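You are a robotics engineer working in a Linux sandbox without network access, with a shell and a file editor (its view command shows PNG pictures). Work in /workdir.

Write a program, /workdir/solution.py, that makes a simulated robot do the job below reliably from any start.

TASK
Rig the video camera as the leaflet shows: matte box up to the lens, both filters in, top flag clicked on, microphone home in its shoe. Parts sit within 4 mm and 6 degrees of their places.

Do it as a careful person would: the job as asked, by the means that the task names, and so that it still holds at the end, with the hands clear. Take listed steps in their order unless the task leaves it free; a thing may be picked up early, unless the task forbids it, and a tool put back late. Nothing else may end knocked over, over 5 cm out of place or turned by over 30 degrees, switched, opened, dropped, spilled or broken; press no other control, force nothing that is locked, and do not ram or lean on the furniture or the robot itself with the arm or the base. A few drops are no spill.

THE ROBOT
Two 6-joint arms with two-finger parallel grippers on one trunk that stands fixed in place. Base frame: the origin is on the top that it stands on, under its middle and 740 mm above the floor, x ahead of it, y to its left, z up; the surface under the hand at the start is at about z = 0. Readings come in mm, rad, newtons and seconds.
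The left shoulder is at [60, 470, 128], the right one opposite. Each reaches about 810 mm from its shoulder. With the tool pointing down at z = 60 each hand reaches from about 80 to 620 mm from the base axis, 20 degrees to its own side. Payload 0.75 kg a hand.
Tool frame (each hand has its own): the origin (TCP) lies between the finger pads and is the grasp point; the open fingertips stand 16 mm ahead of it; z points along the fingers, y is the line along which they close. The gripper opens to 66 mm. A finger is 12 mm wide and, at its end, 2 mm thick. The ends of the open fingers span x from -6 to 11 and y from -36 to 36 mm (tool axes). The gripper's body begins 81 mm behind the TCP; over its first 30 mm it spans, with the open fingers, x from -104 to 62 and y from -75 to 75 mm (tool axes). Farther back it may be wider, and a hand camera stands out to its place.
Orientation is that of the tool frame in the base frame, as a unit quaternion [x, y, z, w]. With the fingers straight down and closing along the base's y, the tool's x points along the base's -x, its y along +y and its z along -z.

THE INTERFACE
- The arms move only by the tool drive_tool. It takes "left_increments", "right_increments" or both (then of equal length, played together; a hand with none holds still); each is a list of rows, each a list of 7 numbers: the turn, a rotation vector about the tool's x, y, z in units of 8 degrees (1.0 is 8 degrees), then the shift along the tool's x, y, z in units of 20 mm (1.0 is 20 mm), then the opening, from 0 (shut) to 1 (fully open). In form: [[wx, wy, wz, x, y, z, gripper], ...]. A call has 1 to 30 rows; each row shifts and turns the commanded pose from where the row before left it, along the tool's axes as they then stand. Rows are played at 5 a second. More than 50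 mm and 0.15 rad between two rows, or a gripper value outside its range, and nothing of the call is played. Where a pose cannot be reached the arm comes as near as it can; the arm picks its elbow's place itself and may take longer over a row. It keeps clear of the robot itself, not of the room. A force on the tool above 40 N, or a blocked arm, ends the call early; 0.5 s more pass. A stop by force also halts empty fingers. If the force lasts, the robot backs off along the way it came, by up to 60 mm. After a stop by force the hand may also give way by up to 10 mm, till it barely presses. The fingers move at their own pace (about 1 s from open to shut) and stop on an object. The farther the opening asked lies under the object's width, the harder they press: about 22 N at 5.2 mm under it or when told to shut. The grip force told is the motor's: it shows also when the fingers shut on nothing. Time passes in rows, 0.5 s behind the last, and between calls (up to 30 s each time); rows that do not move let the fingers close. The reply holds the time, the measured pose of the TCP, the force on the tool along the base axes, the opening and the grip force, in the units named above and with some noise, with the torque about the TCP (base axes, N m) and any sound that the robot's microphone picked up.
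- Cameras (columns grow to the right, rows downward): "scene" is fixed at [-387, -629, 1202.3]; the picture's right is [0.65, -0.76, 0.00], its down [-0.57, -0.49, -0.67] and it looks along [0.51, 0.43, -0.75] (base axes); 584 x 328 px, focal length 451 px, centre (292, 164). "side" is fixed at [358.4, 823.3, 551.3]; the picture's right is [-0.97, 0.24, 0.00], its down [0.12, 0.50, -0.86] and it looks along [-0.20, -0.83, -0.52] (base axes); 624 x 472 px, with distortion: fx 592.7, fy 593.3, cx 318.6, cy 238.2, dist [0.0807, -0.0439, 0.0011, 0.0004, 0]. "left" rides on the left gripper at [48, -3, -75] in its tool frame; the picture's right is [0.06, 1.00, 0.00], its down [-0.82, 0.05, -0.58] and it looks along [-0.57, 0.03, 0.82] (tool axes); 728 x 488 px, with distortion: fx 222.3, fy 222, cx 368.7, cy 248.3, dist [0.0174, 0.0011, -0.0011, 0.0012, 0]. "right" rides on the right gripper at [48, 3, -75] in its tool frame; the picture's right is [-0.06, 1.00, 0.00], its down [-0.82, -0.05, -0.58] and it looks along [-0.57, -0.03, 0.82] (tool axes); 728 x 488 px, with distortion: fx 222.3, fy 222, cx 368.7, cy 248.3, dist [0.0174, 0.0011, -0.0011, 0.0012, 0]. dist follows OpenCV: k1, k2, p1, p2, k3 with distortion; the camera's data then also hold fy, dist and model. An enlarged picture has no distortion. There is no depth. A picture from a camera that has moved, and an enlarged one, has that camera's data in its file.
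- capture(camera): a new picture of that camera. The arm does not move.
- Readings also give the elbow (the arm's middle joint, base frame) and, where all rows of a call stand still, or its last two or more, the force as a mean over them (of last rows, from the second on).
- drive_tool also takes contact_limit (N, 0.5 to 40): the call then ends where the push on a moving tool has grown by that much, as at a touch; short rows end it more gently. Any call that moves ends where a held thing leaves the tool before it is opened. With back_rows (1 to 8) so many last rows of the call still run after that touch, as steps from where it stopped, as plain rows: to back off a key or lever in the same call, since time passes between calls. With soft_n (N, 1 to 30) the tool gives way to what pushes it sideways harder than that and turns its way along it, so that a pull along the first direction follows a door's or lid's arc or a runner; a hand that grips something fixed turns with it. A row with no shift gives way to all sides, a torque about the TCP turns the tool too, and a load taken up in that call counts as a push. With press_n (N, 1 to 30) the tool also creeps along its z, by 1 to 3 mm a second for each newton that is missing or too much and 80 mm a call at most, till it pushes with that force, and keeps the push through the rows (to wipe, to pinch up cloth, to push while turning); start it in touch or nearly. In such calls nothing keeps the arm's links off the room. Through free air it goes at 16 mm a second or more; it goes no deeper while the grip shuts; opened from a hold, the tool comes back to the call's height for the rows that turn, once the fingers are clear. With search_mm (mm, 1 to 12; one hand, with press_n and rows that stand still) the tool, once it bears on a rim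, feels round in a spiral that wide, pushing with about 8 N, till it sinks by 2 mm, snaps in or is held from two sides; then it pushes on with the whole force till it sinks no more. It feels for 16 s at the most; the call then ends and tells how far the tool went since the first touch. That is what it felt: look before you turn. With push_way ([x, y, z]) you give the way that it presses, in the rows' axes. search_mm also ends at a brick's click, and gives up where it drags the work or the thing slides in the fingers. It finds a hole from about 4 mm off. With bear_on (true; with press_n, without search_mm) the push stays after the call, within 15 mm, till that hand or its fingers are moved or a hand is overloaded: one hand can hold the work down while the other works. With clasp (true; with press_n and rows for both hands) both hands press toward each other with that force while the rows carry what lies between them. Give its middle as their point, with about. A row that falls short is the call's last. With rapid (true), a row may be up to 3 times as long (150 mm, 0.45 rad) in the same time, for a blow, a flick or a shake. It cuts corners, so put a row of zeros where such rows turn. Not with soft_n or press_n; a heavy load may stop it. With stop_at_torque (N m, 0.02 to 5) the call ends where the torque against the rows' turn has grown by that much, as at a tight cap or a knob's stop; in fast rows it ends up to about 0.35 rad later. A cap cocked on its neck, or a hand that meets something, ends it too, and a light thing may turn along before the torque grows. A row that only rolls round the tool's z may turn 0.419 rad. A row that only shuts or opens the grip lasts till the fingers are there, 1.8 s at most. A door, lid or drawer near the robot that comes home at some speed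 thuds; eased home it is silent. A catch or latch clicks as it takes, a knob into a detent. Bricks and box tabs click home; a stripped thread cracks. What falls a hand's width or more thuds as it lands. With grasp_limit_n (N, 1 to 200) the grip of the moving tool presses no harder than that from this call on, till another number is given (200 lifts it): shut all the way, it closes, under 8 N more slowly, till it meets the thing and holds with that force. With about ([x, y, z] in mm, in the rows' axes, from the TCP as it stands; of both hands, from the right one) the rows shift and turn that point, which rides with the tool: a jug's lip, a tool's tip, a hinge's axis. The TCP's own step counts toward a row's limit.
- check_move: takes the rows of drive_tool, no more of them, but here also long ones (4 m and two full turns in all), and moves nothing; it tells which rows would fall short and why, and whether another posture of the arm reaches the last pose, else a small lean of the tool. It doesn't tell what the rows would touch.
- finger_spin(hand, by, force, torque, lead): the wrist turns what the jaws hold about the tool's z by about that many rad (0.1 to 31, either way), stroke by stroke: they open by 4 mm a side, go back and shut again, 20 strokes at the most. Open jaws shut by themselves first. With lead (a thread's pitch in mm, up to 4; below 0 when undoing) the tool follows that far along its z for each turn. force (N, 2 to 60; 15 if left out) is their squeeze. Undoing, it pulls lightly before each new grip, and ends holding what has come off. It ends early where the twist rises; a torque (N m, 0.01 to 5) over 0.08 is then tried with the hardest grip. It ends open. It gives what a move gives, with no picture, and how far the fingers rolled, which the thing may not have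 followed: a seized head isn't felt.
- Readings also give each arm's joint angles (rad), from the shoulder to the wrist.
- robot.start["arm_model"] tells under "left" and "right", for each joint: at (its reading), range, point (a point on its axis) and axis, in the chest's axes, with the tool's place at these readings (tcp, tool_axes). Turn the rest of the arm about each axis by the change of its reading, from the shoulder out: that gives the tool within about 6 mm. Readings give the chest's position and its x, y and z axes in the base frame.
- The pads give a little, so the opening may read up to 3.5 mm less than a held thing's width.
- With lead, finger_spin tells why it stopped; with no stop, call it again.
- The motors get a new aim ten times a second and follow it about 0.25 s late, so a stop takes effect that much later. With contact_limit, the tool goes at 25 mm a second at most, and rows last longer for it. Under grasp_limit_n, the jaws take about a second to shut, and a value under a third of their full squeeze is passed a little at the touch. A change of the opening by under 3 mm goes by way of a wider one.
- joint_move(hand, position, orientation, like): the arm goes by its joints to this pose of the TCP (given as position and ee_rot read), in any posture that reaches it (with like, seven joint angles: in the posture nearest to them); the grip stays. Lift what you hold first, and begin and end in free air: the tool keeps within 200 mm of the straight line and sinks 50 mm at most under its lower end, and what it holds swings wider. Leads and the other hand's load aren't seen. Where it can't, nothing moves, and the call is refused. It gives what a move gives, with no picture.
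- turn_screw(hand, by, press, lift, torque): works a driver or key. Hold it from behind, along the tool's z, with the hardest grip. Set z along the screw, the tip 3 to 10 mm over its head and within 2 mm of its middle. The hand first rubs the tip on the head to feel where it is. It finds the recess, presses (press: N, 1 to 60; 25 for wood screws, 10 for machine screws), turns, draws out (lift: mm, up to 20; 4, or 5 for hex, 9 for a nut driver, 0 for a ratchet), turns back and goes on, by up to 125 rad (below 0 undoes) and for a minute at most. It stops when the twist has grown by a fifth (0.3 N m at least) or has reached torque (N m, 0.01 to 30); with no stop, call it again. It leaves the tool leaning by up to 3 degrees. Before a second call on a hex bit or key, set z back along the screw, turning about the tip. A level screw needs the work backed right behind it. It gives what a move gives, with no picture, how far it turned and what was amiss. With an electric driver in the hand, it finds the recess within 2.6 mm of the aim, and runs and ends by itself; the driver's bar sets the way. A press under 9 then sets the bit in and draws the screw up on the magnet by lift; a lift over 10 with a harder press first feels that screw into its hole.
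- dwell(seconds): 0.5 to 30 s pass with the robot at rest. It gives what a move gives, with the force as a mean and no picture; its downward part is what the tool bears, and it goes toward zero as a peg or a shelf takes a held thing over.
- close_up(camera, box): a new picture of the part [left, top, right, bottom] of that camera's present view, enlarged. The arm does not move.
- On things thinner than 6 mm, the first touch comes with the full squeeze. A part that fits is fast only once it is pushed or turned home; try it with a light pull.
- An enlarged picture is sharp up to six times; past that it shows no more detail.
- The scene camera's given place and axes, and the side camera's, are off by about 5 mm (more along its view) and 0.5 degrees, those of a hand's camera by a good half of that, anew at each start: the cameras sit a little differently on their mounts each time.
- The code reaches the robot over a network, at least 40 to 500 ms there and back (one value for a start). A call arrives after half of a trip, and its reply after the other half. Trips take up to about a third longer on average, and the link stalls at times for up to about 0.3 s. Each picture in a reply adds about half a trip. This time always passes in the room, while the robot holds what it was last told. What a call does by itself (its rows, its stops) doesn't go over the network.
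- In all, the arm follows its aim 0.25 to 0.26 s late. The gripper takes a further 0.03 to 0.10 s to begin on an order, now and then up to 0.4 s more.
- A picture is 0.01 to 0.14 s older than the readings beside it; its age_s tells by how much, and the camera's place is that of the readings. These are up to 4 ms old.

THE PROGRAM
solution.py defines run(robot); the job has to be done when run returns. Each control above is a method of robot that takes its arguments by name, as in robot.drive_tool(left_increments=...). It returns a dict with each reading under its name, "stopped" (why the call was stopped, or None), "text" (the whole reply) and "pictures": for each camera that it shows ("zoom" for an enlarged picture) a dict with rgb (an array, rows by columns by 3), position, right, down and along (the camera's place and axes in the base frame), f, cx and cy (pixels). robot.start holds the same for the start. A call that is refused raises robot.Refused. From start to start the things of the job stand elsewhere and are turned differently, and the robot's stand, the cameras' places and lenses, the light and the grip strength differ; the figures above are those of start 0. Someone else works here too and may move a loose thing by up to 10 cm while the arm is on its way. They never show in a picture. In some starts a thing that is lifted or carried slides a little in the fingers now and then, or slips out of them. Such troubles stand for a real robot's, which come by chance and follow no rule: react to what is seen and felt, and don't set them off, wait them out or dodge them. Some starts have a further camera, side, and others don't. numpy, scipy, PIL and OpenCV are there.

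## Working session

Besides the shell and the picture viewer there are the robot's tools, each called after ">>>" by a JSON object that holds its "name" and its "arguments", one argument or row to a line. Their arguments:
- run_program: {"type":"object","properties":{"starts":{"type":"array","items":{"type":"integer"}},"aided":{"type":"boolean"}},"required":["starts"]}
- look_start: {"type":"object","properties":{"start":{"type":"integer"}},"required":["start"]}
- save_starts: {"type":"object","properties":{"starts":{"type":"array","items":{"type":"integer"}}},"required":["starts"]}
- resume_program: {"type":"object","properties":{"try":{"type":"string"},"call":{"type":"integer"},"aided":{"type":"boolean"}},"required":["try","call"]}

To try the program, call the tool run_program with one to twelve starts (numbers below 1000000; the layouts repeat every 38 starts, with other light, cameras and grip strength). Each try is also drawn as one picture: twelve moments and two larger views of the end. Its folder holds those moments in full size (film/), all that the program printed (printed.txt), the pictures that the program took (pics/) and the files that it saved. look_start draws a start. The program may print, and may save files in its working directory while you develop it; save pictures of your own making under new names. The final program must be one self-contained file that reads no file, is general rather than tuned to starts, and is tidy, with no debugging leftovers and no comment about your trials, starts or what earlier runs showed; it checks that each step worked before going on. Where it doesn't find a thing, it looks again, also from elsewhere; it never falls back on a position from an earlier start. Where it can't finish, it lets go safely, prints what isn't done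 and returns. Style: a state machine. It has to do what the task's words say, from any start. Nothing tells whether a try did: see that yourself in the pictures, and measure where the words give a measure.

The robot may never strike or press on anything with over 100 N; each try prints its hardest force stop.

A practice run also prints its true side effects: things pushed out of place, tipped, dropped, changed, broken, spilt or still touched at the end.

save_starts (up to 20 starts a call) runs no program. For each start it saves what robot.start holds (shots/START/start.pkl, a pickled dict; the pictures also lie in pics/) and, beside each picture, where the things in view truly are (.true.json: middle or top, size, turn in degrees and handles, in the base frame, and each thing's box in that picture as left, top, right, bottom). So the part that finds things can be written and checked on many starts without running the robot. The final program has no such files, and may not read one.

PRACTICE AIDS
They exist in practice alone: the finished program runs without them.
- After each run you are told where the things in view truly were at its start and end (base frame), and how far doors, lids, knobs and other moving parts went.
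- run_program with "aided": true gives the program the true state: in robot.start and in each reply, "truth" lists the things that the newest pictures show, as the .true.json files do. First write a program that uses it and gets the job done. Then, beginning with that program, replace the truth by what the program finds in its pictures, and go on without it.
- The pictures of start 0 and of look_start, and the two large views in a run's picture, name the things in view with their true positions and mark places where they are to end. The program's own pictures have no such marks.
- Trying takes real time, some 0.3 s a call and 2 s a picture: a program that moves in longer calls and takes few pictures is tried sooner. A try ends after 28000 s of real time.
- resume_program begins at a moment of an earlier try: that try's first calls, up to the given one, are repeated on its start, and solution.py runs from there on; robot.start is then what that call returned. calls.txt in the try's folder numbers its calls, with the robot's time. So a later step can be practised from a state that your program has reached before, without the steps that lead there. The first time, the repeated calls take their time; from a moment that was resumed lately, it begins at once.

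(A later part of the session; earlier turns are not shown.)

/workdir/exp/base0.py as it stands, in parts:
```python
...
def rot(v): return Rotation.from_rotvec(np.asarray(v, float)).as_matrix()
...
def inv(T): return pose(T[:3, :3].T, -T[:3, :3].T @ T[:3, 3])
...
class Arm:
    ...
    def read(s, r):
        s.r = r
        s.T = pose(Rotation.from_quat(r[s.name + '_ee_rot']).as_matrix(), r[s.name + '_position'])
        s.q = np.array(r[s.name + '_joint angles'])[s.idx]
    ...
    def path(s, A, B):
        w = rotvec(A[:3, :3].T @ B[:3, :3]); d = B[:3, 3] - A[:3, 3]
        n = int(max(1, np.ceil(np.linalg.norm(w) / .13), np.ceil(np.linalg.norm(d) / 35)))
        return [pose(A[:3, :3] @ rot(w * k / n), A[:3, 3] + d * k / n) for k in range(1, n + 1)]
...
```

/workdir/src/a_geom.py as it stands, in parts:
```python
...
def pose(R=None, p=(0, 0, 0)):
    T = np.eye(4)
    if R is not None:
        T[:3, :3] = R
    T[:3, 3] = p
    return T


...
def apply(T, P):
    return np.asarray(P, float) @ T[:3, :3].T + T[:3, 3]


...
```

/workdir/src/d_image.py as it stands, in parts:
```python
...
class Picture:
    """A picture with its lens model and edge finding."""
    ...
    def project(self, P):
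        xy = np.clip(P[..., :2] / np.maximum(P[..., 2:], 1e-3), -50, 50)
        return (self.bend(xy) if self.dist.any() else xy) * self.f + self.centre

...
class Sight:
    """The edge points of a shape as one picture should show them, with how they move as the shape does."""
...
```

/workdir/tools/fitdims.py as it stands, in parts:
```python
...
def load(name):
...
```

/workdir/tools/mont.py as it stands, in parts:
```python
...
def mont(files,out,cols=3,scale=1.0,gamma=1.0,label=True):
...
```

```bash
cd /workdir; cat src/e_arm.py src/f_world.py
```

```text
# -------------------------------------------------------------------- arms

class Setback(Exception):
    """A step did not work."""


class Arm:
    """Kinematics and joint-space motion of one arm; both arms count their angles the same way round."""

    FRICTION = np.array([5.0, 8.5, 8.5, 1.8, 2.8, 5.5]) * 1e-3
    LEVER = np.array([450, 500, 350, 200, 200, 50])
    FULL_GAP = 66.0

    def __init__(self, robot, name):
        self.robot, self.name = robot, name
        model, used = robot.start['arm_model'][name], [0, 1, 3, 4, 5, 6]
        shoulder, elbow, wrist = np.array(model['point'])[[1, 3, 5]]
        self.shoulder = shoulder + np.round(robot.start['chest position'])
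        self.upper, self.fore, self.tool = norm(elbow - shoulder), norm(wrist - elbow), norm(model['tcp'] - wrist)
        self.crook = model['at'][3] - np.arccos(unit(elbow - shoulder) @ unit(wrist - elbow))
        self.low, self.high = np.array(model['range'])[used].T + [[0.1], [-0.1]]
        self.low[2], self.low[4] = self.crook + 0.3, 0.2
        self.q = np.zeros(6)
        self.heard = []
        self.take(robot.start)
        self.aim, self.opening = self.reading, self.gap
        self.lead = np.c_[np.zeros(6), self.FRICTION]
        self.lead_doubt = np.tile(np.diag([2e-3, 1e-3]) ** 2, (6, 1, 1))

    def frames(self, q):
        """The tool's pose, and each joint's axis with a point on it."""
        waist = rot(q[0] * Z)
        elbow = self.shoulder + self.upper * waist @ rot((q[1] + self.crook) * Y) @ Z
        fore = waist @ rot((q[1] + q[2]) * Y) @ rot(q[3] * Z)
        wrist = elbow + self.fore * fore[:, 2]
        R = fore @ rot(q[4] * Y) @ rot(q[5] * Z)
        axes = np.array([Z, waist[:, 1], waist[:, 1], fore[:, 2], fore[:, 1], R[:, 2]])
        points = np.array([self.shoulder, self.shoulder, elbow, wrist, wrist, wrist])
        return pose(R, wrist + self.tool * R[:, 2]), axes, points

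    def forward(self, q):
        return self.frames(q)[0]

    def inverse(self, T):
        w = T[:3, 3] - self.tool * T[:3, 2] - self.shoulder
        bend = np.arccos(np.clip((w @ w - self.upper ** 2 - self.fore ** 2) / (2 * self.upper * self.fore), -1, 1))
        lean = np.arctan2(np.hypot(w[0], w[1]), w[2])
        lean -= np.arctan2(self.fore * np.sin(bend), self.upper + self.fore * np.cos(bend))
        waist = np.arctan2(w[1], w[0])
        R = (rot(waist * Z) @ rot((lean + bend) * Y)).T @ T[:3, :3]
        return np.array([waist, lean - self.crook, bend + self.crook, np.arctan2(R[1, 2], R[0, 2]),
                         np.arccos(np.clip(R[2, 2], -1, 1)), np.arctan2(R[2, 1], -R[2, 0])])

    def leeway(self, q):
        """How far the joints stay from the ends of their useful range."""
        return min((q - self.low).min(), (self.high - q).min())

    def take(self, reply):
        self.note(pose(Rotation.from_quat(reply[self.name + '_ee_rot']).as_matrix(), reply[self.name + '_position']))
        self.gap = reply[self.name + '_finger_gap']
        self.force = np.array(reply.get(self.name + '_mean force', reply[self.name + '_wrist_force']))
        self.heard += [sound for sound in ('click', 'thud') if sound in reply['text'].lower()]

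    def note(self, reading):
        self.reading, self.q = reading, self.inverse(reading)

    def play(self, aims, **options):
        """Sends one row for each set of joint angles; tells why the robot stopped early, if it did."""
        rows = []
        for q in aims:
            T = self.forward(q)
            step, self.aim = offset(inv(self.aim) @ T), T
            rows.append([*(step[3:] / (8 * DEG)).tolist(), *(step[:3] / 20).tolist(),
                         float(np.clip(self.opening / self.FULL_GAP, 0, 1))])
        for first in range(0, len(rows), 30):
            reply = self.robot.drive_tool(**{self.name + '_increments': rows[first:first + 30]}, **options)
            self.take(reply)
            if reply['stopped']:
                self.aim = self.reading
                self.lead[:, 0] = 0
                self.lead_doubt[:, 0, 0] += 4e-3 ** 2
                return reply['stopped']
        return None

    def grip(self, opening, **options):
        self.opening = opening
        self.play([self.inverse(self.aim)] * 3, **options)
        self.lead_doubt[:, 0, 0] += 2e-3 ** 2

    def between(self, a, b, mm, angle):
        """Joint angles from a to b, in steps of the tool no longer than given."""
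        poses = [self.forward(a + s * (b - a)) for s in np.linspace(0, 1, 7)]
        steps = np.array([offset(inv(A) @ B) for A, B in zip(poses, poses[1:])])
        n = int(np.ceil(6 * max(norm(steps[:, :3]).max() / mm, norm(steps[:, 3:]).max() / angle) + 1e-9))
        return [a + (b - a) * k / n for k in range(1, n + 1)]

    def travel(self, stations, pace=28.0):
        """Goes through the stations, starting and stopping gently."""
        aims, a = [], self.inverse(self.aim) - self.lead[:, 0]
        for b in stations:
            n = len(self.between(a, b, pace, pace * 0.0045)) + 2
            speed = np.minimum(np.minimum(np.arange(1, n + 1), np.arange(n, 0, -1)), 3)
            aims += [a + s * (b - a) + self.lead[:, 0] for s in np.cumsum(speed) / speed.sum()]
            self.lead_doubt[:, 0, 0] += (2e-3 * min(1.0, 2 * abs(b - a).max())) ** 2
            a = b
        stopped = self.play(aims + aims[-1:])
        if stopped:
            raise Setback(f'the {self.name} arm was stopped on its way ({stopped})')

    def creep(self, stations, pace=3.0, free=True):
        """Moves finely: each joint is aimed ahead by what its friction takes, and relaxed at the end.

        In free air the result also refines what is known of that lead.
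        """
        aims, start, a, way = [], self.q, self.q, np.zeros(6)
        for b in stations:
            way = np.where(abs(b - a) * self.LEVER > 0.12, np.sign(b - a), way)
            ahead = self.lead[:, 0] + way * self.lead[:, 1]
            aims += [q + ahead for q in [a] + self.between(a, b, pace, pace * 0.008)]
            a = b
        stopped = self.play(aims + aims[-1:] * 2 + [a + self.lead[:, 0]])
        if free and not stopped:
            for j in np.flatnonzero(way):
                row = np.array([1, way[j]])
                noise = 6e-4 + 0.02 * min(abs(a[j] - start[j]), 0.03)
                self.lead_doubt[j] += np.diag([3e-4, 1.5e-4]) ** 2
                gain = self.lead_doubt[j] @ row / (row @ self.lead_doubt[j] @ row + noise ** 2)
                self.lead[j] += gain * np.clip(a[j] - self.q[j], -8e-3, 8e-3)
                self.lead_doubt[j] -= np.outer(gain, row @ self.lead_doubt[j])
            self.lead[:, 1] = np.clip(self.lead[:, 1], 0.4 * self.FRICTION, 1.8 * self.FRICTION)
        return stopped


# ---------------------------------------------------------------- estimate

class Fit:
    """The pose T of a shape in a camera's frame that best matches a picture's edges, near a guess."""

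    def __init__(self, picture, shape, guess, covariance, blockers):
        self.picture, self.shape, self.guess, self.blockers = picture, shape, guess, blockers
        self.stiffness = np.linalg.inv(covariance)
        self.T, self.quality, self.count, self.surprise, self.information = guess, 0.0, 0, 0.0, np.zeros((6, 6))
        self.merit = -np.inf
        for start in self.candidates(guess, np.linalg.cholesky(covariance)):
            self.refine(start)

    def candidates(self, T, root):
        """A few rough poses, from a random search that narrows step by step."""
        sight = Sight(self.picture, self.shape, T, self.blockers, most=220)
        self.count = len(sight)
        if len(sight) < 12:
            return []
        random = np.random.default_rng(0)
        flow = sight.flow @ root
        power, modes = np.linalg.eigh(np.einsum('nik,nil->kl', flow, flow) / len(sight))
        pixels = np.sqrt(np.maximum(power, 1e-9))
        flow = np.float32(flow @ modes).reshape(-1, 6).T
        z = random.normal(size=(3000 if pixels[-1] > 8 else 600, 6)) * np.where(pixels > 0.7, 1.3, 0.5)
        z[0] = 0
        wide = pixels[-1] > 20
        for slack in [s for s in (16, 8, 4, 2) if s <= max(2, pixels[-1]) and not (wide and s == 2)]:
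            for _ in range(3):
                uv = sight.uv + (z @ flow).reshape(len(z), -1, 2)
                score = self.picture.closeness(uv, sight.normal, slack) @ sight.weight / sight.weight.sum()
                z = z[np.argsort(0.003 * (z * z).sum(1) - score)]
                leaders = z[distinct(z[:300] * pixels, 0.8 * slack, 14)]
                jitter = random.normal(size=(36 * len(leaders), 6)) * np.minimum(0.6, 0.5 * slack / pixels)
                z = np.vstack([leaders, np.repeat(leaders, 36, 0) + jitter])
        poses = [T @ nudge(root @ modes @ leader) for leader in leaders[distinct(leaders * pixels, 3, 3)]]
        if wide:
            narrow = root @ modes * np.minimum(0.8, 7 / pixels)
            return [closer for rough in poses[:2] for closer in self.candidates(rough, narrow)[:2]]
        return poses

    def refine(self, T):
        for width in (3.0, 1.8, 1.2):
            sight = Sight(self.picture, self.shape, T, self.blockers)
            if len(sight) < 12:
                return
            where, clear = self.picture.crossings(sight.uv, sight.normal, int(2 * width) + 3)
            n, J = np.arange(len(sight)), sight.across
            gone, step = offset(inv(self.guess) @ T), np.zeros(6)
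            for _ in range(4):
                agree = clear * np.exp(-0.5 * ((where - (J @ step)[:, None]) / np.hypot(width, sight.blur)[:, None]) ** 2)
                pick = agree.argmax(1)
                weight = agree[n, pick] * sight.precision
                information = J.T @ (J * weight[:, None])
                step = np.linalg.solve(information + self.stiffness, J.T @ (weight * where[n, pick]) - self.stiffness @ gone)
            T = T @ nudge(step)
        quality = agree[n, pick] @ sight.weight / sight.weight.sum()
        surprise = (gone + step) @ self.stiffness @ (gone + step)
        merit = quality - 0.002 * surprise - 2 / len(sight)
        if merit > self.merit:
            self.T, self.quality, self.count, self.surprise, self.merit = T, quality, len(sight), surprise, merit
            self.information = information


def distinct(points, apart, most):
    """The numbers of the first points that each lie that far from all earlier chosen ones."""
    chosen, free = [], np.ones(len(points), bool)
    while free.any() and len(chosen) < most:
        chosen.append(free.argmax())
        free &= norm(points - points[chosen[-1]]) > apart
    return chosen


class World:
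    """One Kalman filter over the poses of things and cameras and the errors of the arms' readings."""

    OFFSET = np.array([1.2, 0.8, 1.0, 4.0, 2.0, 2.0]) * DEG
    PLAY = np.array([0.06, 0.06, 0.08, 0.25, 0.15, 0.25]) * DEG
    SAG = np.array([0.4, 0.5, 0.4]) * DEG
    FOOTING = np.array([3.0, 3.0, 1.5])

    def __init__(self, arms):
        self.arms = arms
        self.value, self.slot, self.parent, self.P = {}, {}, {}, np.zeros((0, 0))
        self.posture = {hand: arm.q for hand, arm in arms.items()}
        for hand in arms:
            self.put(hand, np.zeros(18), np.r_[self.OFFSET, self.PLAY, self.SAG, self.FOOTING])

    def put(self, name, value, spread, parent=None):
        if name not in self.slot:
            self.slot[name] = len(self.P) + np.arange(len(spread))
            self.P = np.pad(self.P, (0, len(spread)))
        k = self.slot[name]
        self.P[k, :] = self.P[:, k] = 0
        self.P[k, k] = np.square(spread)
        self.value[name], self.parent[name] = value, parent

    def forget(self, name):
        self.value.pop(name, None)
        self.parent.pop(name, None)

    def loosen(self, name, spread, about=np.eye(4)):
        """Allows that a thing has moved by so much in the frame `about`, which is given in its own."""
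        root = adjoint(about) * spread
        self.P[np.ix_(self.slot[name], self.slot[name])] += root @ root.T

    def attach(self, name, parent):
        T, G = self.relation(name, parent)
        F = np.eye(len(self.P))
        F[self.slot[name]] = G
        self.P = F @ self.P @ F.T
        self.value[name], self.parent[name] = T, parent

    def things(self):
        return [name for name in SHAPES if name in self.value]

    def rides_on(self, name, carrier):
        return name is not None and (name == carrier or self.rides_on(self.parent.get(name), carrier))

    def follow_arms(self):
        """The play in the joints changes as they move."""
        for hand, arm in self.arms.items():
            keep = np.exp(-0.02 - abs(arm.q - self.posture[hand]).max() / 0.25)
            self.posture[hand] = arm.q
            k = self.slot[hand][6:12]
            self.value[hand][6:12] *= keep
            self.P[k, :] *= keep
            self.P[:, k] *= keep
            self.P[k, k] += (1 - keep ** 2) * self.PLAY ** 2

    @staticmethod
    def joint_errors(q):
        """How the true joint angles differ from those read, per unit of each error term."""
        upper, fore, tool = np.sin([q[1] + 0.2, q[1] + q[2], q[1] + q[2] + q[4] * np.cos(q[3])])
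        sag = np.zeros((6, 3))
        sag[[1, 2, 4], [0, 1, 2]] = 0.7 * upper + 0.5 * fore + 0.1 * tool - 0.6, fore + 0.2 * tool - 0.9, tool
        return np.c_[np.eye(6), np.eye(6), sag, np.zeros((6, 3))]

    def hand_frames(self, hand, q):
        T, axes, points = self.arms[hand].frames(q + self.joint_errors(q) @ self.value[hand])
        footing = self.value[hand][15:]
        return shift(*footing) @ T, axes, points + footing

    def joints_for(self, hand, T):
        """The joint readings at which the hand truly has the pose T."""
        q = self.arms[hand].inverse(shift(*-self.value[hand][15:]) @ T)
        return q - self.joint_errors(q - self.value[hand][:6]) @ self.value[hand]

    def locate(self, name):
        """A frame's pose, and how it moves, in its own axes, with the filter's state."""
        if name is None:
            return np.eye(4), np.zeros((6, len(self.P)))
        if name in self.arms:
            q = self.arms[name].q
            T, axes, points = self.hand_frames(name, q)
            own = np.r_[np.cross(points, axes).T, axes.T] @ self.joint_errors(q)
            own[:3, 15:] = np.eye(3)
            J = np.zeros((6, len(self.P)))
            J[:, self.slot[name]] = adjoint(inv(T)) @ own
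            return T, J
        T, J = self.locate(self.parent[name])
        J = adjoint(inv(self.value[name])) @ J
        J[:, self.slot[name]] += np.eye(6)
        return T @ self.value[name], J

    def relation(self, name, frame):
        (A, JA), (B, JB) = self.locate(name), self.locate(frame)
        T = inv(B) @ A
        return T, JA - adjoint(inv(T)) @ JB

    def where(self, name, frame=None):
        return self.relation(name, frame)[0]

    def doubt(self, name, frame, point=(0, 0, 0)):
        """Standard deviations of a thing's pose in a frame, taken at one of its points."""
        G = adjoint(shift(*-np.array(point, float))) @ self.relation(name, frame)[1]
        return np.sqrt(np.maximum(np.diag(G @ self.P @ G.T), 0))

    def covariance(self, name, frame):
        G = self.relation(name, frame)[1]
        return G @ self.P @ G.T + np.diag(spread6(0.01, 0.005) ** 2)

    def correct(self, name, frame, T, information):
        """Takes in that the thing has the pose T in the frame, with the given information matrix."""
        moved = np.zeros(len(self.P))
        for _ in range(3):
            now, G = self.relation(name, frame)
            gain = self.P @ G.T @ information @ np.linalg.inv(np.eye(6) + G @ self.P @ G.T @ information)
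            step = gain @ (offset(inv(now) @ T) + G @ moved) - moved
            moved += step
            for key, value in self.value.items():
                d = step[self.slot[key]]
                self.value[key] = value + d if key in self.arms else value @ nudge(d)
        self.P = self.P - gain @ G @ self.P
        self.P = (self.P + self.P.T) / 2

    def limbs(self, hand, q):
        shoulder, elbow, wrist = self.hand_frames(hand, q)[2][1:4]
        found = [(PEDESTAL, shift(*shoulder))]
        for a, b in ((shoulder, elbow), (elbow, wrist)):
            u, v = spokes(unit(b - a), 4)[:2]
            found.append((LIMB, pose(np.c_[u, v, unit(b - a)], a)))
        return found

    def shape(self, name):
        return hand_shape(round(self.arms[name].gap)) if name in self.arms else SHAPES[name]

    def blockers(self, eye, name):
        """All that may stand between a camera and a thing: shapes, poses in the camera's frame, and margins."""
        found = [(TRUNK, np.eye(4), 6.0)]
        for hand, arm in self.arms.items():
            found += [(shape, T, 6.0) for shape, T in self.limbs(hand, arm.q)]
            if hand != name:
                found.append((self.shape(hand), self.where(hand), 0.7 if self.parent[eye] == hand else 2.0))
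        found += [(SHAPES[other], self.where(other), 0.0 if other in ('stand', 'box') else 0.3)
                  for other in self.things() if other != name]
        back = inv(self.where(eye))
        return [(shape, back @ T, grow) for shape, T, grow in found]

    def fit(self, picture, eye, name, extra=0.0):
        shape = self.shape(name)
        slack = adjoint(shift(*shape.middle)) * (spread6(0.5, 0.4) + extra)
        covariance = 2 * self.covariance(name, eye) + slack @ slack.T
        return Fit(picture, shape, self.where(name, eye), covariance, self.blockers(eye, name))

    def absorb(self, fit, eye, name):
        """Takes a fit in, less the pull of its guess, and with no more trust than the models deserve."""
        H = fit.information + 1e-4 * fit.stiffness
        gone = offset(inv(fit.guess) @ fit.T)
        T = fit.T @ nudge(np.linalg.solve(H + 0.3 * fit.stiffness, fit.stiffness @ gone))
        middle = fit.shape.middle
        root = np.c_[adjoint(shift(*middle)) * spread6(0.08, 0.05), np.r_[0.003 * (inv(T)[:3, 3] - middle), 0, 0, 0]]
        self.correct(name, eye, T, np.linalg.inv(np.linalg.inv(H) + root @ root.T))
```

```bash
cd /workdir; cat exp/base0.py exp/collect1.py; cat tools/mont.py tools/table.py tools/finger.py; python3 tools/table.py
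```

```text
import numpy as np, cv2, pickle, time
from scipy.spatial.transform import Rotation

def rot(v): return Rotation.from_rotvec(np.asarray(v, float)).as_matrix()
def rotvec(R): return Rotation.from_matrix(R).as_rotvec()
def pose(R=None, p=(0, 0, 0)):
    T = np.eye(4)
    if R is not None: T[:3, :3] = R
    T[:3, 3] = p
    return T
def inv(T): return pose(T[:3, :3].T, -T[:3, :3].T @ T[:3, 3])
def apply(T, P): return np.asarray(P, float) @ T[:3, :3].T + T[:3, 3]
def unit(v): return np.asarray(v, float) / np.linalg.norm(v)

class Arm:
    def __init__(s, robot, name):
        s.robot, s.name = robot, name
        m = robot.start['arm_model'][name]
        s.idx = [0, 1, 3, 4, 5, 6]
        ch = np.array([0, 0, 128.0])
        s.at = np.array(m['at'])[s.idx]; s.rng = np.array(m['range'])[s.idx]
        s.pt = np.array(m['point'])[s.idx] + ch; s.ax = np.array(m['axis'])[s.idx]
        s.T0 = pose(np.array(m['tool_axes']).T, np.array(m['tcp']) + ch)
        s.open = 1.0
        s.read(robot.start)
    def read(s, r):
        s.r = r
        s.T = pose(Rotation.from_quat(r[s.name + '_ee_rot']).as_matrix(), r[s.name + '_position'])
        s.q = np.array(r[s.name + '_joint angles'])[s.idx]
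    def fk(s, q):
        T = np.eye(4); A = []; P = []
        for i in range(6):
            A.append(T[:3, :3] @ s.ax[i]); P.append(apply(T, s.pt[i]))
            R = rot(unit(s.ax[i]) * (q[i] - s.at[i]))
            T = T @ pose(R, s.pt[i] - R @ s.pt[i])
        T = T @ s.T0
        A = np.array(A); P = np.array(P)
        return T, np.vstack([np.cross(A, T[:3, 3] - P).T, A.T * 200])
    def ik(s, T, q=None):
        q = (s.q if q is None else q).copy()
        for i in range(40):
            C, J = s.fk(q)
            e = np.r_[T[:3, 3] - C[:3, 3], 200 * rotvec(T[:3, :3] @ C[:3, :3].T)]
            if np.linalg.norm(e) < .01: return q
            d = np.linalg.solve(J.T @ J + 20 * np.eye(6), J.T @ e)
            q = np.clip(q + d * min(1, .4 / abs(d).max()), s.rng[:, 0] + .05, s.rng[:, 1] - .05)
        return None
    def path(s, A, B):
        w = rotvec(A[:3, :3].T @ B[:3, :3]); d = B[:3, 3] - A[:3, 3]
        n = int(max(1, np.ceil(np.linalg.norm(w) / .13), np.ceil(np.linalg.norm(d) / 35)))
        return [pose(A[:3, :3] @ rot(w * k / n), A[:3, 3] + d * k / n) for k in range(1, n + 1)]
    def ok(s, ways):
        A = s.T; q = s.q
        for B in ways:
            for C in s.path(A, B):
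                q2 = s.ik(C, q)
                if q2 is None or abs(q2 - q).max() > .6: return False
                q = q2
            A = B
        return True
    def go(s, *ways, **kw):
        A = s.T; rows = []
        for B in ways:
            for C in s.path(A, B):
                D = inv(A) @ C
                rows.append([*(rotvec(D[:3, :3]) / np.radians(8)), *(D[:3, 3] / 20), s.open]); A = C
        for k in range(0, len(rows), 30):
            s.read(s.robot.drive_tool(**{s.name + '_increments': [[float(x) for x in r] for r in rows[k:k + 30]]}, **kw))
            if s.r['stopped']: print('stopped', s.r['stopped']); break
LOG=[]
def run(robot):
    np.set_printoptions(suppress=True,precision=2,linewidth=200)
    tr={t['name']:t for t in robot.start['truth']}
    arms={n:Arm(robot,n) for n in ('left','right')}
    def TT(t): return pose(rot([0,0,np.radians(t['yaw'])]),t['centre'])
    G=np.array([[x,y,z] for x in(-104,-20,62) for y in(-75,0,75) for z in(-81,-140,-200)]+[[x,y,z] for x in (-10,12) for y in(-45,0,45) for z in(16,-30)])
    def free(T):
        P=apply(T,G)
        if P[:,2].min()<25 or np.hypot(P[:,0],P[:,1]).min()<75: return False
        for t in tr.values():
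            if (abs(apply(inv(TT(t)),P))<np.array(t['size'])/2+28).all(1).any(): return False
        return True
    def zoom(cam,p,t,tag,arm=None,m=0.06):
        C=apply(TT(t),np.array([[x,y,z] for x in(-.5,.5) for y in(-.5,.5) for z in(-.5,.5)])*t['size'])-p['position']
        z=np.maximum(C@p['along'],10);u=p['f']*(C@p['right'])/z+p['cx'];v=p['f']*(C@p['down'])/z+p['cy']
        h,w=p['rgb'].shape[:2];m*=p['f']
        box=[max(0,u.min()-m),max(0,v.min()-m),min(w,u.max()+m),min(h,v.max()+m)]
        try: z=robot.close_up(camera=cam,box=[int(b) for b in box])['pictures']['zoom']
        except robot.Refused as e: print(e); return
        LOG.append(dict(tag=tag,cam=cam,full=p if arm else None,zoom=z,T=arm.T if arm else None,q=arm.q if arm else None))
    names=['matte box','top flag','video camera','red filter','orange microphone']
    for cam in('scene','side'):
        for n in names: zoom(cam,robot.start['pictures'][cam],tr[n],n,m=.02)
    c=tr['video camera']
    shoe=dict(centre=list(np.array(c['centre'])+[0,65,84]),size=[60,60,10],yaw=-90)
    rods=dict(centre=list(np.array(c['centre'])+[0,-105,-55]),size=[50,90,30],yaw=-90)
    jobs=[('right','matte box',tr['matte box'],210),('right','top flag',tr['top flag'],150),('right','rods',rods,170),('right','video camera',c,280),
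          ('left','shoe',shoe,135),('left','video camera',c,280),('left','red filter',dict(tr['filter stand'],size=[110,104,114],centre=list(np.array(tr['filter stand']['centre'])+[0,0,42])),200),('left','orange microphone',tr['orange microphone'],160)]
    home={'right':pose(rot([0,np.pi,0]),[300,-430,300]),'left':pose(rot([0,np.pi,0]),[300,430,300])}
    arms['left'].go(home['left'])
    last='right'
    for hand,tag,t,dist in jobs:
        a=arms[hand]
        if hand!=last:
            b=arms[last];U=b.T.copy();U[2,3]=270;b.go(U,home[last]);last=hand
        c0=np.array(t['centre']);az0=np.arctan2(*(c0-a.pt[1])[1::-1])
        for daz,tilts in((0,[0,15]),(-55,[50,35]),(0,[80,70,60,45]),(55,[50,35])):
            done=False
            for tilt in tilts:
              for extra in(0,40):
                if done: break
                R=rot([0,0,az0+np.radians(daz)])@rot([0,np.pi-np.radians(tilt)*.8,0])
                d=rot([0,0,az0+np.radians(daz)])@rot([0,np.pi-np.radians(tilt),0])@[0,0,1]
                T=pose(R,c0-d*(dist+extra)-R@[48,0,-75])
                U=a.T.copy();U[2,3]=max(U[2,3],250);V=T.copy();V[2,3]=max(V[2,3],250)
                for ways in([T],[U,V,T]):
                    A=a.T;good=True
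                    for B in ways:
                        good=good and all(free(C) for C in a.path(A,B));A=B
                    if good and a.ok(ways):
                        a.go(*ways);a.go(T)
                        p=robot.capture(camera=hand)['pictures'][hand]
                        zoom(hand,p,t,tag,a)
                        print(len(LOG)-1,tag,daz,tilt,a.T[:3,3]-T[:3,3],a.fk(a.q)[0][:3,3]-a.T[:3,3])
                        done=True;break
    pickle.dump((LOG,tr,robot.start['arm_model']),open('log.pkl','wb'))
import sys
from PIL import Image, ImageDraw
import numpy as np
def mont(files,out,cols=3,scale=1.0,gamma=1.0,label=True):
    ims=[(Image.open(f).convert('RGB') if isinstance(f,str) else Image.fromarray(f)) for f in files]
    w=max(i.width for i in ims);h=max(i.height for i in ims)
    w2,h2=int(w*scale),int(h*scale)
    rows=(len(ims)+cols-1)//cols
    W=Image.new('RGB',(w2*cols,h2*rows))
    for k,i in enumerate(ims):
        if gamma!=1: i=Image.fromarray((255*(np.asarray(i)/255.)**gamma).astype('uint8'))
        i=i.resize((int(i.width*scale),int(i.height*scale)),Image.LANCZOS)
        if label: ImageDraw.Draw(i).text((3,3),files[k].split('/')[-1] if isinstance(files[k],str) else str(k),fill=(255,255,0))
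        W.paste(i,(w2*(k%cols),h2*(k//cols)))
    W.save(out)
if __name__=='__main__':
    out,cols,scale,gamma=sys.argv[1],int(sys.argv[2]),float(sys.argv[3]),float(sys.argv[4])
    mont(sys.argv[5:],out,cols,scale,gamma)
import json,pickle,glob
for s in range(40):
    th={}
    for c in ['scene','left','right','side']:
        try:
            for t in json.load(open(f'shots/{s}/pics/000_{c}.true.json'))['things']: th[t['name']]=t
        except Exception as e: print(s,c,'none')
    o=f'{s:2d}'
    for n in ['video camera','matte box','top flag','filter stand','orange microphone','leaflet']:
        t=th.get(n)
        o+=' | '+(f"{t['centre'][0]:.0f},{t['centre'][1]:.0f},{t['yaw']:.0f}" if t else '-')
    o+=' '+str([n for n in th if n not in ['video camera','matte box','top flag','filter stand','orange microphone','leaflet','red filter','blue filter']])
    print(o)
from fitdims import *
LOG,PICS=pickle.load(open('/workdir/runs/007_start8/log.pkl','rb'))
g,T,full,z=PICS[0];M=inv(T)@campose(z);pic=Picture(z);print(M)
def bp(pic,uv,y):
    r=pic.rays(uv)@M[:3,:3].T;return M[:3,3]+r*((y-M[1,3])/r[:,1])[:,None]
print(bp(pic,(np.array([(803,133),(813,169),(735,410),(778,198),(618,316)])-[618,0])/.85,-33))
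print(bp(pic,(np.array([(1093,116),(1086,156),(1190,410),(1121,180),(1236,243)])-[618,0])/.85,33))
print(bp(Picture(full),np.array([(187,372),(130,232),(90,228),(52,290),(60,318),(175,382)])/.85,-33))
def fing(d,gap):
    d=NS(**d);s=Shape();s.solid([X,-X,Y,-Y,Z,-Z],corners((-1,1),(-1,1),(-200,-201)),'black')
    for g in(-1,1):
        P=lambda x,y,z:(x,g*(y+gap/2+d.y0),z)
        s.line(P(d.bx,0,d.tz),P(d.cx,d.cy,-45),-g*Y,3.)
        s.line(P(d.ax,0,d.tz2),P(d.bx,0,d.tz),-g*Y,3.)
        s.line(P(d.ax,d.ay,d.tz2),P(d.ex,d.ey,-20),-g*Y,3.)
        s.line(P(d.hx0,d.cy*28/61,-12),P(d.hx1,d.cy*46/61,-30),-g*Y,3.)
    s.done();s.contour=lambda eye:(s.rows[:,:3],np.ones(len(s.rows),bool),np.ones(len(s.rows),bool));return s
V=[]
for st in range(38):
    S=pickle.load(open(f'/workdir/shots/{st}/start.pkl','rb'))
    for h in('left','right'):
        T=pose(Rotation.from_quat(S[h+'_ee_rot']).as_matrix(),S[h+'_position']);C=inv(campose(S['pictures'][h]))@T
        V.append(NS(h=h,T0=C,T=C,pics=[(Picture(S['pictures'][h]),66.)]))
for st in(8,4):
    PICS=pickle.load(open(f'/workdir/runs/007_start{st}/log.pkl','rb'))[1];C=inv(campose(PICS[0][3]))@PICS[0][1]
    V.append(NS(h='right',T0=C,T=C,pics=[(Picture(p[3]),round(p[0]*2)/2) for p in PICS if p[2] is not None and p[0]>30]))
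for h in('left','right'):
    Ms=[inv(v.T0) for v in V if v.h==h];print(h,np.mean([offset(m) for m in Ms],0).round(4).tolist())
d=dict(bx=-1.6,cx=-16,cy=2.5,ax=8,ay=2,ex=15,ey=15,hx0=4.5,hx1=9,y0=0,tz=16,tz2=16)
keys=list(d)
for v in V: v.T=coarse(v.pics[0][0],fing(d,66),v.T0,np.diag([2.5,2.5,2.5,.002,.002,.002]))
for sg in[2,2,1.5,1.5,1,1,1,.7,.7,.5,.5,.5,.4,.4]:
    n=len(keys);H=np.zeros((n+6*len(V),)*2);g=np.zeros(len(H));SH={gp:(fing(d,gp),[fing({**d,k:d[k]+1e-5},gp) for k in keys]) for gp in(66.,40.)}
    for j,v in enumerate(V):
        ix=np.r_[:n,n+6*j:n+6*j+6];A=adjoint(v.T);Wp=np.diag(1/np.array([2]*3+[.004]*3)**2)
        H[np.ix_(ix[n:],ix[n:])]+=A.T@Wp@A;g[ix[n:]]-=A.T@Wp@offset(v.T@inv(v.T0))
        for pic,gp in v.pics:
            sh,alt=SH[gp];s=Sight(pic,sh,v.T,spacing=3)
            Jd=np.stack([((a.rows[s.index,:3]-s.points)/1e-5*s.across[:,:3]).sum(1) for a in alt],1)
            sig=np.maximum(1.2,sg*s.scale);dd,c=match(pic,s,int(2.5*sig.max())+2);y,w=assign(dd,c,np.zeros(len(s)),sig)
            v.q=w.mean();v.rms=np.sqrt((w*y*y).sum()/w.sum());W=w/.25;J=np.c_[Jd,s.across];H[np.ix_(ix,ix)]+=J.T@(J*W[:,None]);g[ix]+=J.T@(W*y)
    H[range(n),range(n)]+=.1;x=np.linalg.solve(H,g)
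    for k,e in zip(keys,x): d[k]=round(float(d[k]+e),3)
    for j,v in enumerate(V): v.T=v.T@nudge(x[n+6*j:n+6*j+6])
print(d);print(np.array([v.q for v in V]),np.median([v.rms for v in V]),V[-1].rms)
E=np.array([offset(v.T0@inv(v.T)) for v in V if v.q>.7]);print(E.mean(0),E.std(0)*[1,1,1,57,57,57],abs(E).max(0))
mont([overlay(V[i].pics[k][0],fing(d,V[i].pics[k][1]),V[i].T) for i,k in((0,0),(10,0),(-2,1))],'/workdir/view/a.png',3,.85)
 0 | 218,70,-90 | 185,-155,160 | 386,-307,42 | 322,366,-118 | 342,211,107 | 498,4,-90 []
 1 | 318,70,-90 | 135,-220,80 | 312,-334,170 | 481,277,-122 | 212,292,174 | - []
 2 | 218,-80,-90 | 232,-311,30 | 286,-511,142 | 273,189,-92 | 49,246,4 | 481,-229,-89 []
 3 | 268,-80,-90 | 43,-241,163 | 161,-286,8 | 351,134,-110 | 226,289,-54 | 492,-269,-80 []
 4 | 318,70,-90 | 186,-66,110 | 348,-214,-174 | 444,288,-92 | 135,194,-108 | 552,-25,-90 []
 5 | 318,70,-90 | 179,-85,-160 | 239,-266,-174 | 421,367,-63 | 137,178,105 | - []
 6 | 318,70,-90 | 170,-171,-141 | 297,-382,-170 | 368,365,-121 | 177,172,-49 | 555,16,-104 []
 7 | 318,70,-90 | 80,-204,94 | 270,-274,28 | 478,236,-72 | 254,349,158 | - []
 8 | 318,70,-90 | 372,-221,141 | 171,-308,27 | 289,340,-111 | 412,223,95 | 579,-22,-85 []
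 9 | 318,70,-90 | 358,-106,94 | 268,-393,42 | 415,325,-84 | 197,266,-160 | - []
10 | 268,-80,-90 | 227,-352,13 | 19,-290,-147 | 383,167,-54 | 270,287,-177 | 530,-322,-87 []
11 | 218,70,-90 | 233,-127,-147 | 190,-335,120 | 395,256,-66 | 111,239,-63 | 495,-86,-94 []
12 | 268,-80,-90 | 66,-213,151 | 237,-319,100 | 274,206,-75 | 123,119,128 | 536,-272,-91 []
13 | 318,70,-90 | 309,-237,134 | 420,-386,-91 | 462,337,-57 | 192,148,-135 | 561,22,-96 []
14 | 268,20,-90 | 297,-215,114 | 86,-157,-76 | 358,227,-87 | 132,203,27 | 509,-142,-82 []
15 | 218,-30,-90 | 142,-244,-100 | 237,-364,178 | 362,249,-120 | 43,214,-152 | 410,-135,-94 []
16 | 118,70,-90 | 64,-135,157 | 164,-140,-1 | 258,324,-67 | 133,335,-80 | - []
17 | 218,-30,-90 | 185,-275,82 | 37,-152,-162 | 398,126,-101 | 270,209,123 | 424,-271,-80 []
18 | 118,-30,-90 | 7,-261,32 | 165,-271,-80 | 265,131,-127 | 132,251,-120 | 381,-209,-89 []
19 | 318,-30,-90 | 368,-227,-23 | 335,-458,92 | 505,214,-105 | 105,313,-135 | 564,-240,-100 []
20 | 268,-80,-90 | 246,-329,95 | 312,-517,64 | 315,199,-112 | 446,-6,-69 | 504,-341,-86 []
21 | 268,20,-90 | 397,55,165 | 199,-368,130 | 430,203,-79 | 291,408,-176 | - []
22 | 318,70,-90 | 148,16,158 | 215,-284,115 | 466,288,-63 | 304,343,-84 | 511,-161,-91 []
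23 | 318,70,-90 | 209,-60,5 | 209,-329,87 | 409,355,-86 | 207,235,-105 | - []
24 | 318,70,-90 | 371,-160,62 | 135,-320,-179 | 521,312,-105 | 473,166,35 | - []
25 | 318,70,-90 | 178,-156,-15 | 325,-289,-135 | 503,290,-94 | 163,233,21 | 550,-33,-82 []
26 | 318,70,-90 | 419,-146,-97 | 202,-364,-92 | 276,344,-81 | 534,412,-166 | - []
27 | 318,-30,-90 | 306,-266,-72 | 74,-255,177 | 334,186,-68 | 464,103,-149 | 600,-169,-90 []
28 | 318,-30,-90 | 269,-226,172 | 218,-432,-151 | 372,188,-108 | 229,371,147 | 511,-189,-93 []
29 | 318,70,-90 | 185,-374,66 | 330,-179,83 | 295,362,-68 | 487,221,4 | 526,-241,-89 []
30 | 218,-30,-90 | 336,-70,-32 | 263,-352,-132 | 400,161,-111 | 193,181,45 | 504,-217,-89 []
31 | 318,70,-90 | 320,-158,173 | 122,-325,-155 | 490,267,-81 | 246,381,-89 | - []
32 | 268,-30,-90 | 240,-225,118 | 321,-344,-109 | 455,113,-129 | 128,136,-125 | 535,-268,-98 []
33 | 318,70,-90 | 145,-162,-142 | 136,-325,112 | 506,318,-105 | 305,261,-157 | 523,2,-89 []
34 | 268,20,-90 | 324,-214,-82 | 256,-371,-130 | 263,320,-120 | 411,201,37 | 538,-137,-93 []
35 | 268,20,-90 | 259,-223,135 | 113,-118,-109 | 461,262,-103 | 109,140,60 | 502,-114,-84 []
36 | 268,20,-90 | 301,-241,-7 | 203,-375,-58 | 357,319,-128 | 164,261,-49 | 532,-174,-85 []
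37 | 318,70,-90 | 110,-141,-166 | 257,-354,67 | 381,375,-119 | 166,169,50 | 504,12,-94 []
38 | 218,70,-90 | 185,-155,160 | 386,-307,42 | 322,366,-118 | 342,211,107 | 498,4,-90 []
39 | 318,70,-90 | 135,-220,80 | 312,-334,170 | 481,277,-122 | 212,292,174 | - []
```

View /workdir/start0/pics/000_scene.png

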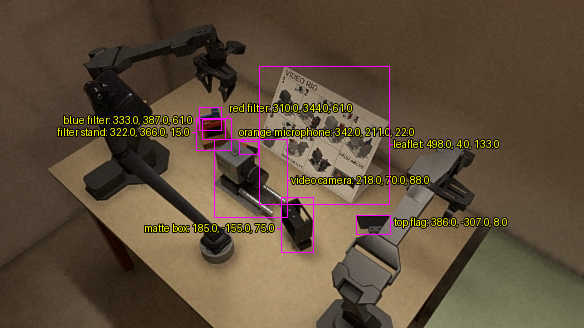

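View /workdir/start0/pics/000_side.png

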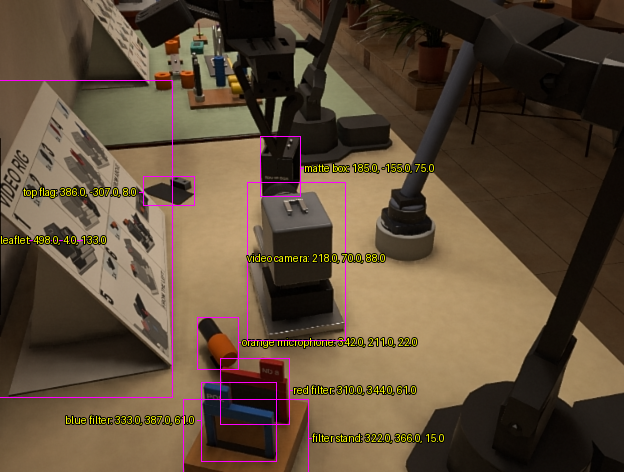

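```bash
cd /workdir; cat tools/pm.py | head -40; cat shots/3/pics/000_scene.true.json | head -c 1500; python3 - <<'E'
import pickle
S=pickle.load(open('/workdir/shots/3/start.pkl','rb'))
print(S.keys()); print(S['text'][:1500]); print({k:(v if k!='rgb' else v.shape) for k,v in S['pictures']['left'].items()}); print(S['arm_model']['left'])
E
```

```text
# parametric models for dimension fitting
exec(open('/workdir/src/a_geom.py').read());exec(open('/workdir/src/b_shape.py').read())
from types import SimpleNamespace as NS
def box(d):
    d=NS(**d);s=Shape();k='black'
    s.block((d.fx0,d.fx1),(-d.fy,d.fy),(0,d.fz),k)
    for y in(-d.by,d.by):
        s.ring((d.fx0,y,d.bz),-X,d.br);s.ring((d.fx1,y,d.bz),X,d.br)
    s.block((d.nx0,d.nx1),(-d.ny,d.ny),(d.fz,d.z0),k,d.bev)
    x0,x1=-d.hx,d.hx
    for g in(-1,1):
        s.block((x0,d.xh),(g*d.sy,g*46),(d.z0,d.z1),k,d.bev)
        s.block((d.xh,x1),(g*(46-d.t),g*46),(d.z0,d.z1),k,d.bev)
        for xs in((x0,d.xa),(d.xb,d.xh)):
            s.block(xs,(g*d.wy,g*d.sy),(d.wz0,d.wz1),k,d.bev)
        s.block((d.dx0,d.dx1),(g*d.dy,g*d.sy),(d.zf,d.dz),k,d.bev)
        s.turned((d.px,g*d.py,0),Z,[(d.z1,d.pr),(d.pz-d.pc,d.pr),(d.pz,d.pr2)],'steel')
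    for xs in((x0,d.xa),(d.xb,d.xh)):
        s.block(xs,(-d.sy,d.sy),(d.wz1,d.z1),k,d.bev)
        s.block(xs,(-d.sy,d.sy),(d.zf,d.wz0),k,d.bev)
    s.block((x0,d.xh),(-d.sy,d.sy),(d.z0,d.zf),k,d.bev)
    s.block((d.xh,x1),(d.t-46,46-d.t),(d.z0,d.z0+d.t),k,d.bev)
    s.block((d.xh,x1),(d.t-46,46-d.t),(d.z1-d.tt,d.z1),k,d.bev)
    return s.done()
def flag(d):
    d=NS(**d);s=Shape()
    s.block((d.x0,d.x1),(-d.y,d.y),(0,d.h),'grey')
    half=[(d.x1,d.py0),(d.px1,d.py1),(35.5,d.py2)]
    s.plate([(x,-y) for x,y in half]+half[::-1],(d.pz0,d.pz1),'grey')
    s.rows=[r for r in s.rows if not (r[:,0].min()>d.px1-.01 and r[:,0].max()<35.49)]
    for y in(-d.hy,d.hy):
        s.outline([(d.hx+a*d.hw,y+b*d.hv,d.h) for a,b in((-1,-1),(1,-1),(1,1),(-1,1))],Z)
    return s.done()
def mic(d):
    d=NS(**d);s=Shape()
    s.block((d.fx0,d.fx1),(-d.fy,d.fy),(0,d.fz),'black',.4)
    s.block((d.nx0,d.nx1),(-d.ny,d.ny),(d.fz,22),'black',.4)
    s.turned((0,0,d.z),X,[(-41,d.rc),(d.c-41,d.r),(d.xm,d.r)],'black')
    s.turned((0,0,d.z),X,[(d.xm,d.r0),(d.xm+d.l0,d.R),(41-d.l1,d.R),(41,d.r1)],'orange')
    return s.done()
{"time_s": 0.0, "things": [{"name": "matte box", "centre": [43.0, -241.0, 75.0], "size": [56.0, 92.0, 150.0], "yaw": 163.0, "tilt": 0, "foot_top_z": [0.0, 150.0], "box": [245, 211, 279, 266]}, {"name": "red filter", "centre": [343.0, 112.0, 61.0], "size": [8.0, 74.0, 106.0], "yaw": -110.0, "tilt": 0, "foot_top_z": [8.0, 114.0], "box": [244, 123, 264, 139]}, {"name": "blue filter", "centre": [359.0, 157.0, 61.0], "size": [8.0, 74.0, 106.0], "yaw": -110.0, "tilt": 0, "foot_top_z": [8.0, 114.0], "box": [239, 112, 259, 136]}, {"name": "orange microphone", "centre": [226.0, 289.0, 22.0], "size": [82.0, 28.0, 44.0], "yaw": -54.0, "tilt": 0, "foot_top_z": [0.0, 44.0], "box": [188, 129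, 211, 141]}, {"name": "top flag", "centre": [161.0, -286.0, 8.0], "size": [71.0, 109.0, 16.0], "yaw": 8.0, "tilt": 0, "foot_top_z": [0.0, 16.0], "box": [286, 222, 316, 249]}, {"name": "video camera", "centre": [268.0, -80.0, 88.0], "size": [250.0, 110.0, 175.0], "yaw": -90.0, "tilt": 0, "foot_top_z": [0.0, 175.0], "box": [242, 128, 311, 205]}, {"name": "filter stand", "centre": [351.0, 134.0, 15.0], "size": [110.0, 104.0, 30.0], "yaw": -110.0, "tilt": 0, "foot_top_z": [0.0, 30.0], "box": [234, 123, 261, 155]}, {"name": "leaflet", "centre": [492.0, -269.0, 133.0], "size": [420.0, 193.0, 265.0], "yaw": -80.0, "tilt": 0, "foot_top_z": [0.0, 265.0], "box": [299, 87, 444, 222]}]}dict_keys(['stopped', 'text', 't', 'left_position', 'left_ee_rot', 'left_wrist_force', 'left_wrist_torque', 'left_finger_gap', 'left_grip_force', 'left_joint angles', 'left_elbow', 'right_position', 'right_ee_rot', 'right_wrist_force', 'right_wrist_torque', 'right_finger_gap', 'right_grip_force', 'right_joint angles', 'right_elbow', 'chest position', 'chest axes', 'pictures', 'arm_model'])
t: 0.0
left_position: [277.1, 84.1, 320.5]
left_ee_rot: [0.002, 1.0, 0.009, -0.005]
left_wrist_force: [-0.1, 0.7, -0.7]
left_wrist_torque: [-0.02, -0.01, 0.0]
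left_finger_gap: 66.0
left_grip_force: 0.0
left_joint angles: [1.058, 0.464, 0.0, 0.579, 0.002, 2.119, 1.054]
left_elbow: [152.0, 306.0, 369.0]
right_position: [268.5, -106.6, 320.8]
right_ee_rot: [-0.004, 1.0, -0.01, -0.006]
right_wrist_force: [0.1, 0.7, -0.7]
right_wrist_torque: [-0.01, 0.01, 0.03]
right_finger_gap: 66.0
right_grip_force: 0.0
right_joint angles: [1.049, 0.321, 0.0, 0.815, 0.002, 2.028, 1.04]
right_elbow: [135.2, -339.0, 393.9]
chest position: [0.0, 0.0, 128.0]
chest axes: [[1.0, 0.0004, 0.0], [-0.0004, 1.0, 0.0], [0.0, 0.0, 1.0]]
{'position': array([230.8,  79.1, 396.6]), 'right': array([-0.0564,  0.9983,  0.0178]), 'down': array([0.8221, 0.0364, 0.5683]), 'along': array([ 0.5666,  0.0467, -0.8227]), 'f': 222.3, 'cx': 368.7, 'cy': 248.3, 'fy': 222.0, 'dist': array([ 0.0174,  0.0011, -0.0011,  0.0012,  0.    ]), 'model': 'radial', 'age_s': 0.077, 'rgb': (488, 728, 3)}
{'at': [1.05819, 0.46513, 0.0, 0.57927, 0.00105, 2.11848, 1.05331], 'range': [[-3.05433, 3.05433], [-1.81514, 1.22173], [0.0, 0.0], [0.03491, 3.10669], [-3.05433, 3.05433], [-1.8326, 2.19911], [-3.05433, 3.05433]], 'point': [[60.0, 470.0, -48.0], [60.0, 470.0, 0.0], [60.0, 470.0, 0.0], [152.1, 306.4, 241.5], [236.9, 155.7, 341.9], [279.3, 80.3, 392.2], [278.1, 82.2, 287.5]], 'axis': [[0.0, 0.0, -1.0], [0.8715, 0.4904, 0.0], [0.0, 0.0, 0.0], [0.8715, 0.4904, 0.0], [-0.424, 0.7535, -0.5024], [0.8717, 0.49, -0.0009], [0.0112, -0.0182, 0.9998]], 'slides': [False, False, False, False, False, False, False], 'tcp': [277.1, 83.9, 192.5], 'tool_axes': [[-0.9999, 0.0046, 0.0105], [0.0047, 0.9998, 0.0181], [-0.0104, 0.0182, -0.9998]]}
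```

```bash
cd /workdir; cat > tools/dev.py <<'E'
import os
os.environ['OMP_NUM_THREADS']='1';os.environ['OPENBLAS_NUM_THREADS']='1'
import glob,json,pickle,time,sys
for _f in sorted(glob.glob('/workdir/src/*.py')): exec(compile(open(_f).read(),_f,'exec'))
sys.path.insert(0,'/workdir/tools')
from mont import mont
np.set_printoptions(suppress=True,precision=2,linewidth=200)
TRUE={'video camera':'rig','matte box':'box','red filter':'red','blue filter':'blue','top flag':'flag','orange microphone':'mic','filter stand':'stand','leaflet':'leaflet'}
def truepose(t): return pose(rot(Z*t['yaw']*DEG),[t['centre'][0],t['centre'][1],t['foot_top_z'][0]])
def truth(s):
    th={}
    for f in glob.glob(f'/workdir/shots/{s%38}/pics/*.true.json'):
        for t in json.load(open(f))['things']: th[TRUE[t['name']]]=truepose(t)
    return th
def start(s): return pickle.load(open(f'/workdir/shots/{s}/start.pkl','rb'))
def campose(p):
    R=np.c_[p['right'],p['down'],p['along']];u,_,v=np.linalg.svd(R);return pose(u@v,p['position'])
def overlay(pic,shape,T,blockers=(),im=None,col=(0,255,0),gamma=.6,k=1):
    if im is None:
        im=np.uint8(255*(pic.rgb/255)**gamma)
        if k!=1: im=cv2.resize(im,None,fx=k,fy=k,interpolation=cv2.INTER_CUBIC)
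    s=Sight(pic,shape,T,blockers,spacing=4/k)
    for u,v in (s.uv+.5)*k-.5:
        im[int(round(v)),int(round(u))]=col
    return im
E
cat > /tmp/t1.py <<'E'
import sys;sys.path.insert(0,'/workdir/tools')
from dev import *
ims=[];ov=[]
for s in range(38):
    th=truth(s);S=start(s)
    if 'leaflet' not in th: continue
    p=S['pictures']['scene'];pic=Picture(p);T=inv(campose(p))@th['leaflet']
    face=np.array([(-210, 45, 264),(210, 45, 264),(210, -96, 2),(-210, -96, 2)],float)
    uv=pic.project(apply(T,face));H=cv2.getPerspectiveTransform(np.float32(uv),np.float32([[0,0],[280,0],[280,200],[0,200]]))
    im=cv2.warpPerspective(p['rgb'],H,(280,200),flags=cv2.INTER_CUBIC).astype(float)
    im=np.uint8(np.clip(im/np.percentile(im.reshape(-1,3),90,axis=0)*230,0,255));ims.append(im)
    if len(ov)<4:
        p=S['pictures']['side'];pic=Picture(p);ov.append(overlay(pic,SHAPES['leaflet'],inv(campose(p))@th['leaflet']))
mont(ims,'/workdir/view/a.png',6,1.0);mont(ov,'/workdir/view/b.png',2,1.0)
E
python3 /tmp/t1.py
```

```text
(no output)
```

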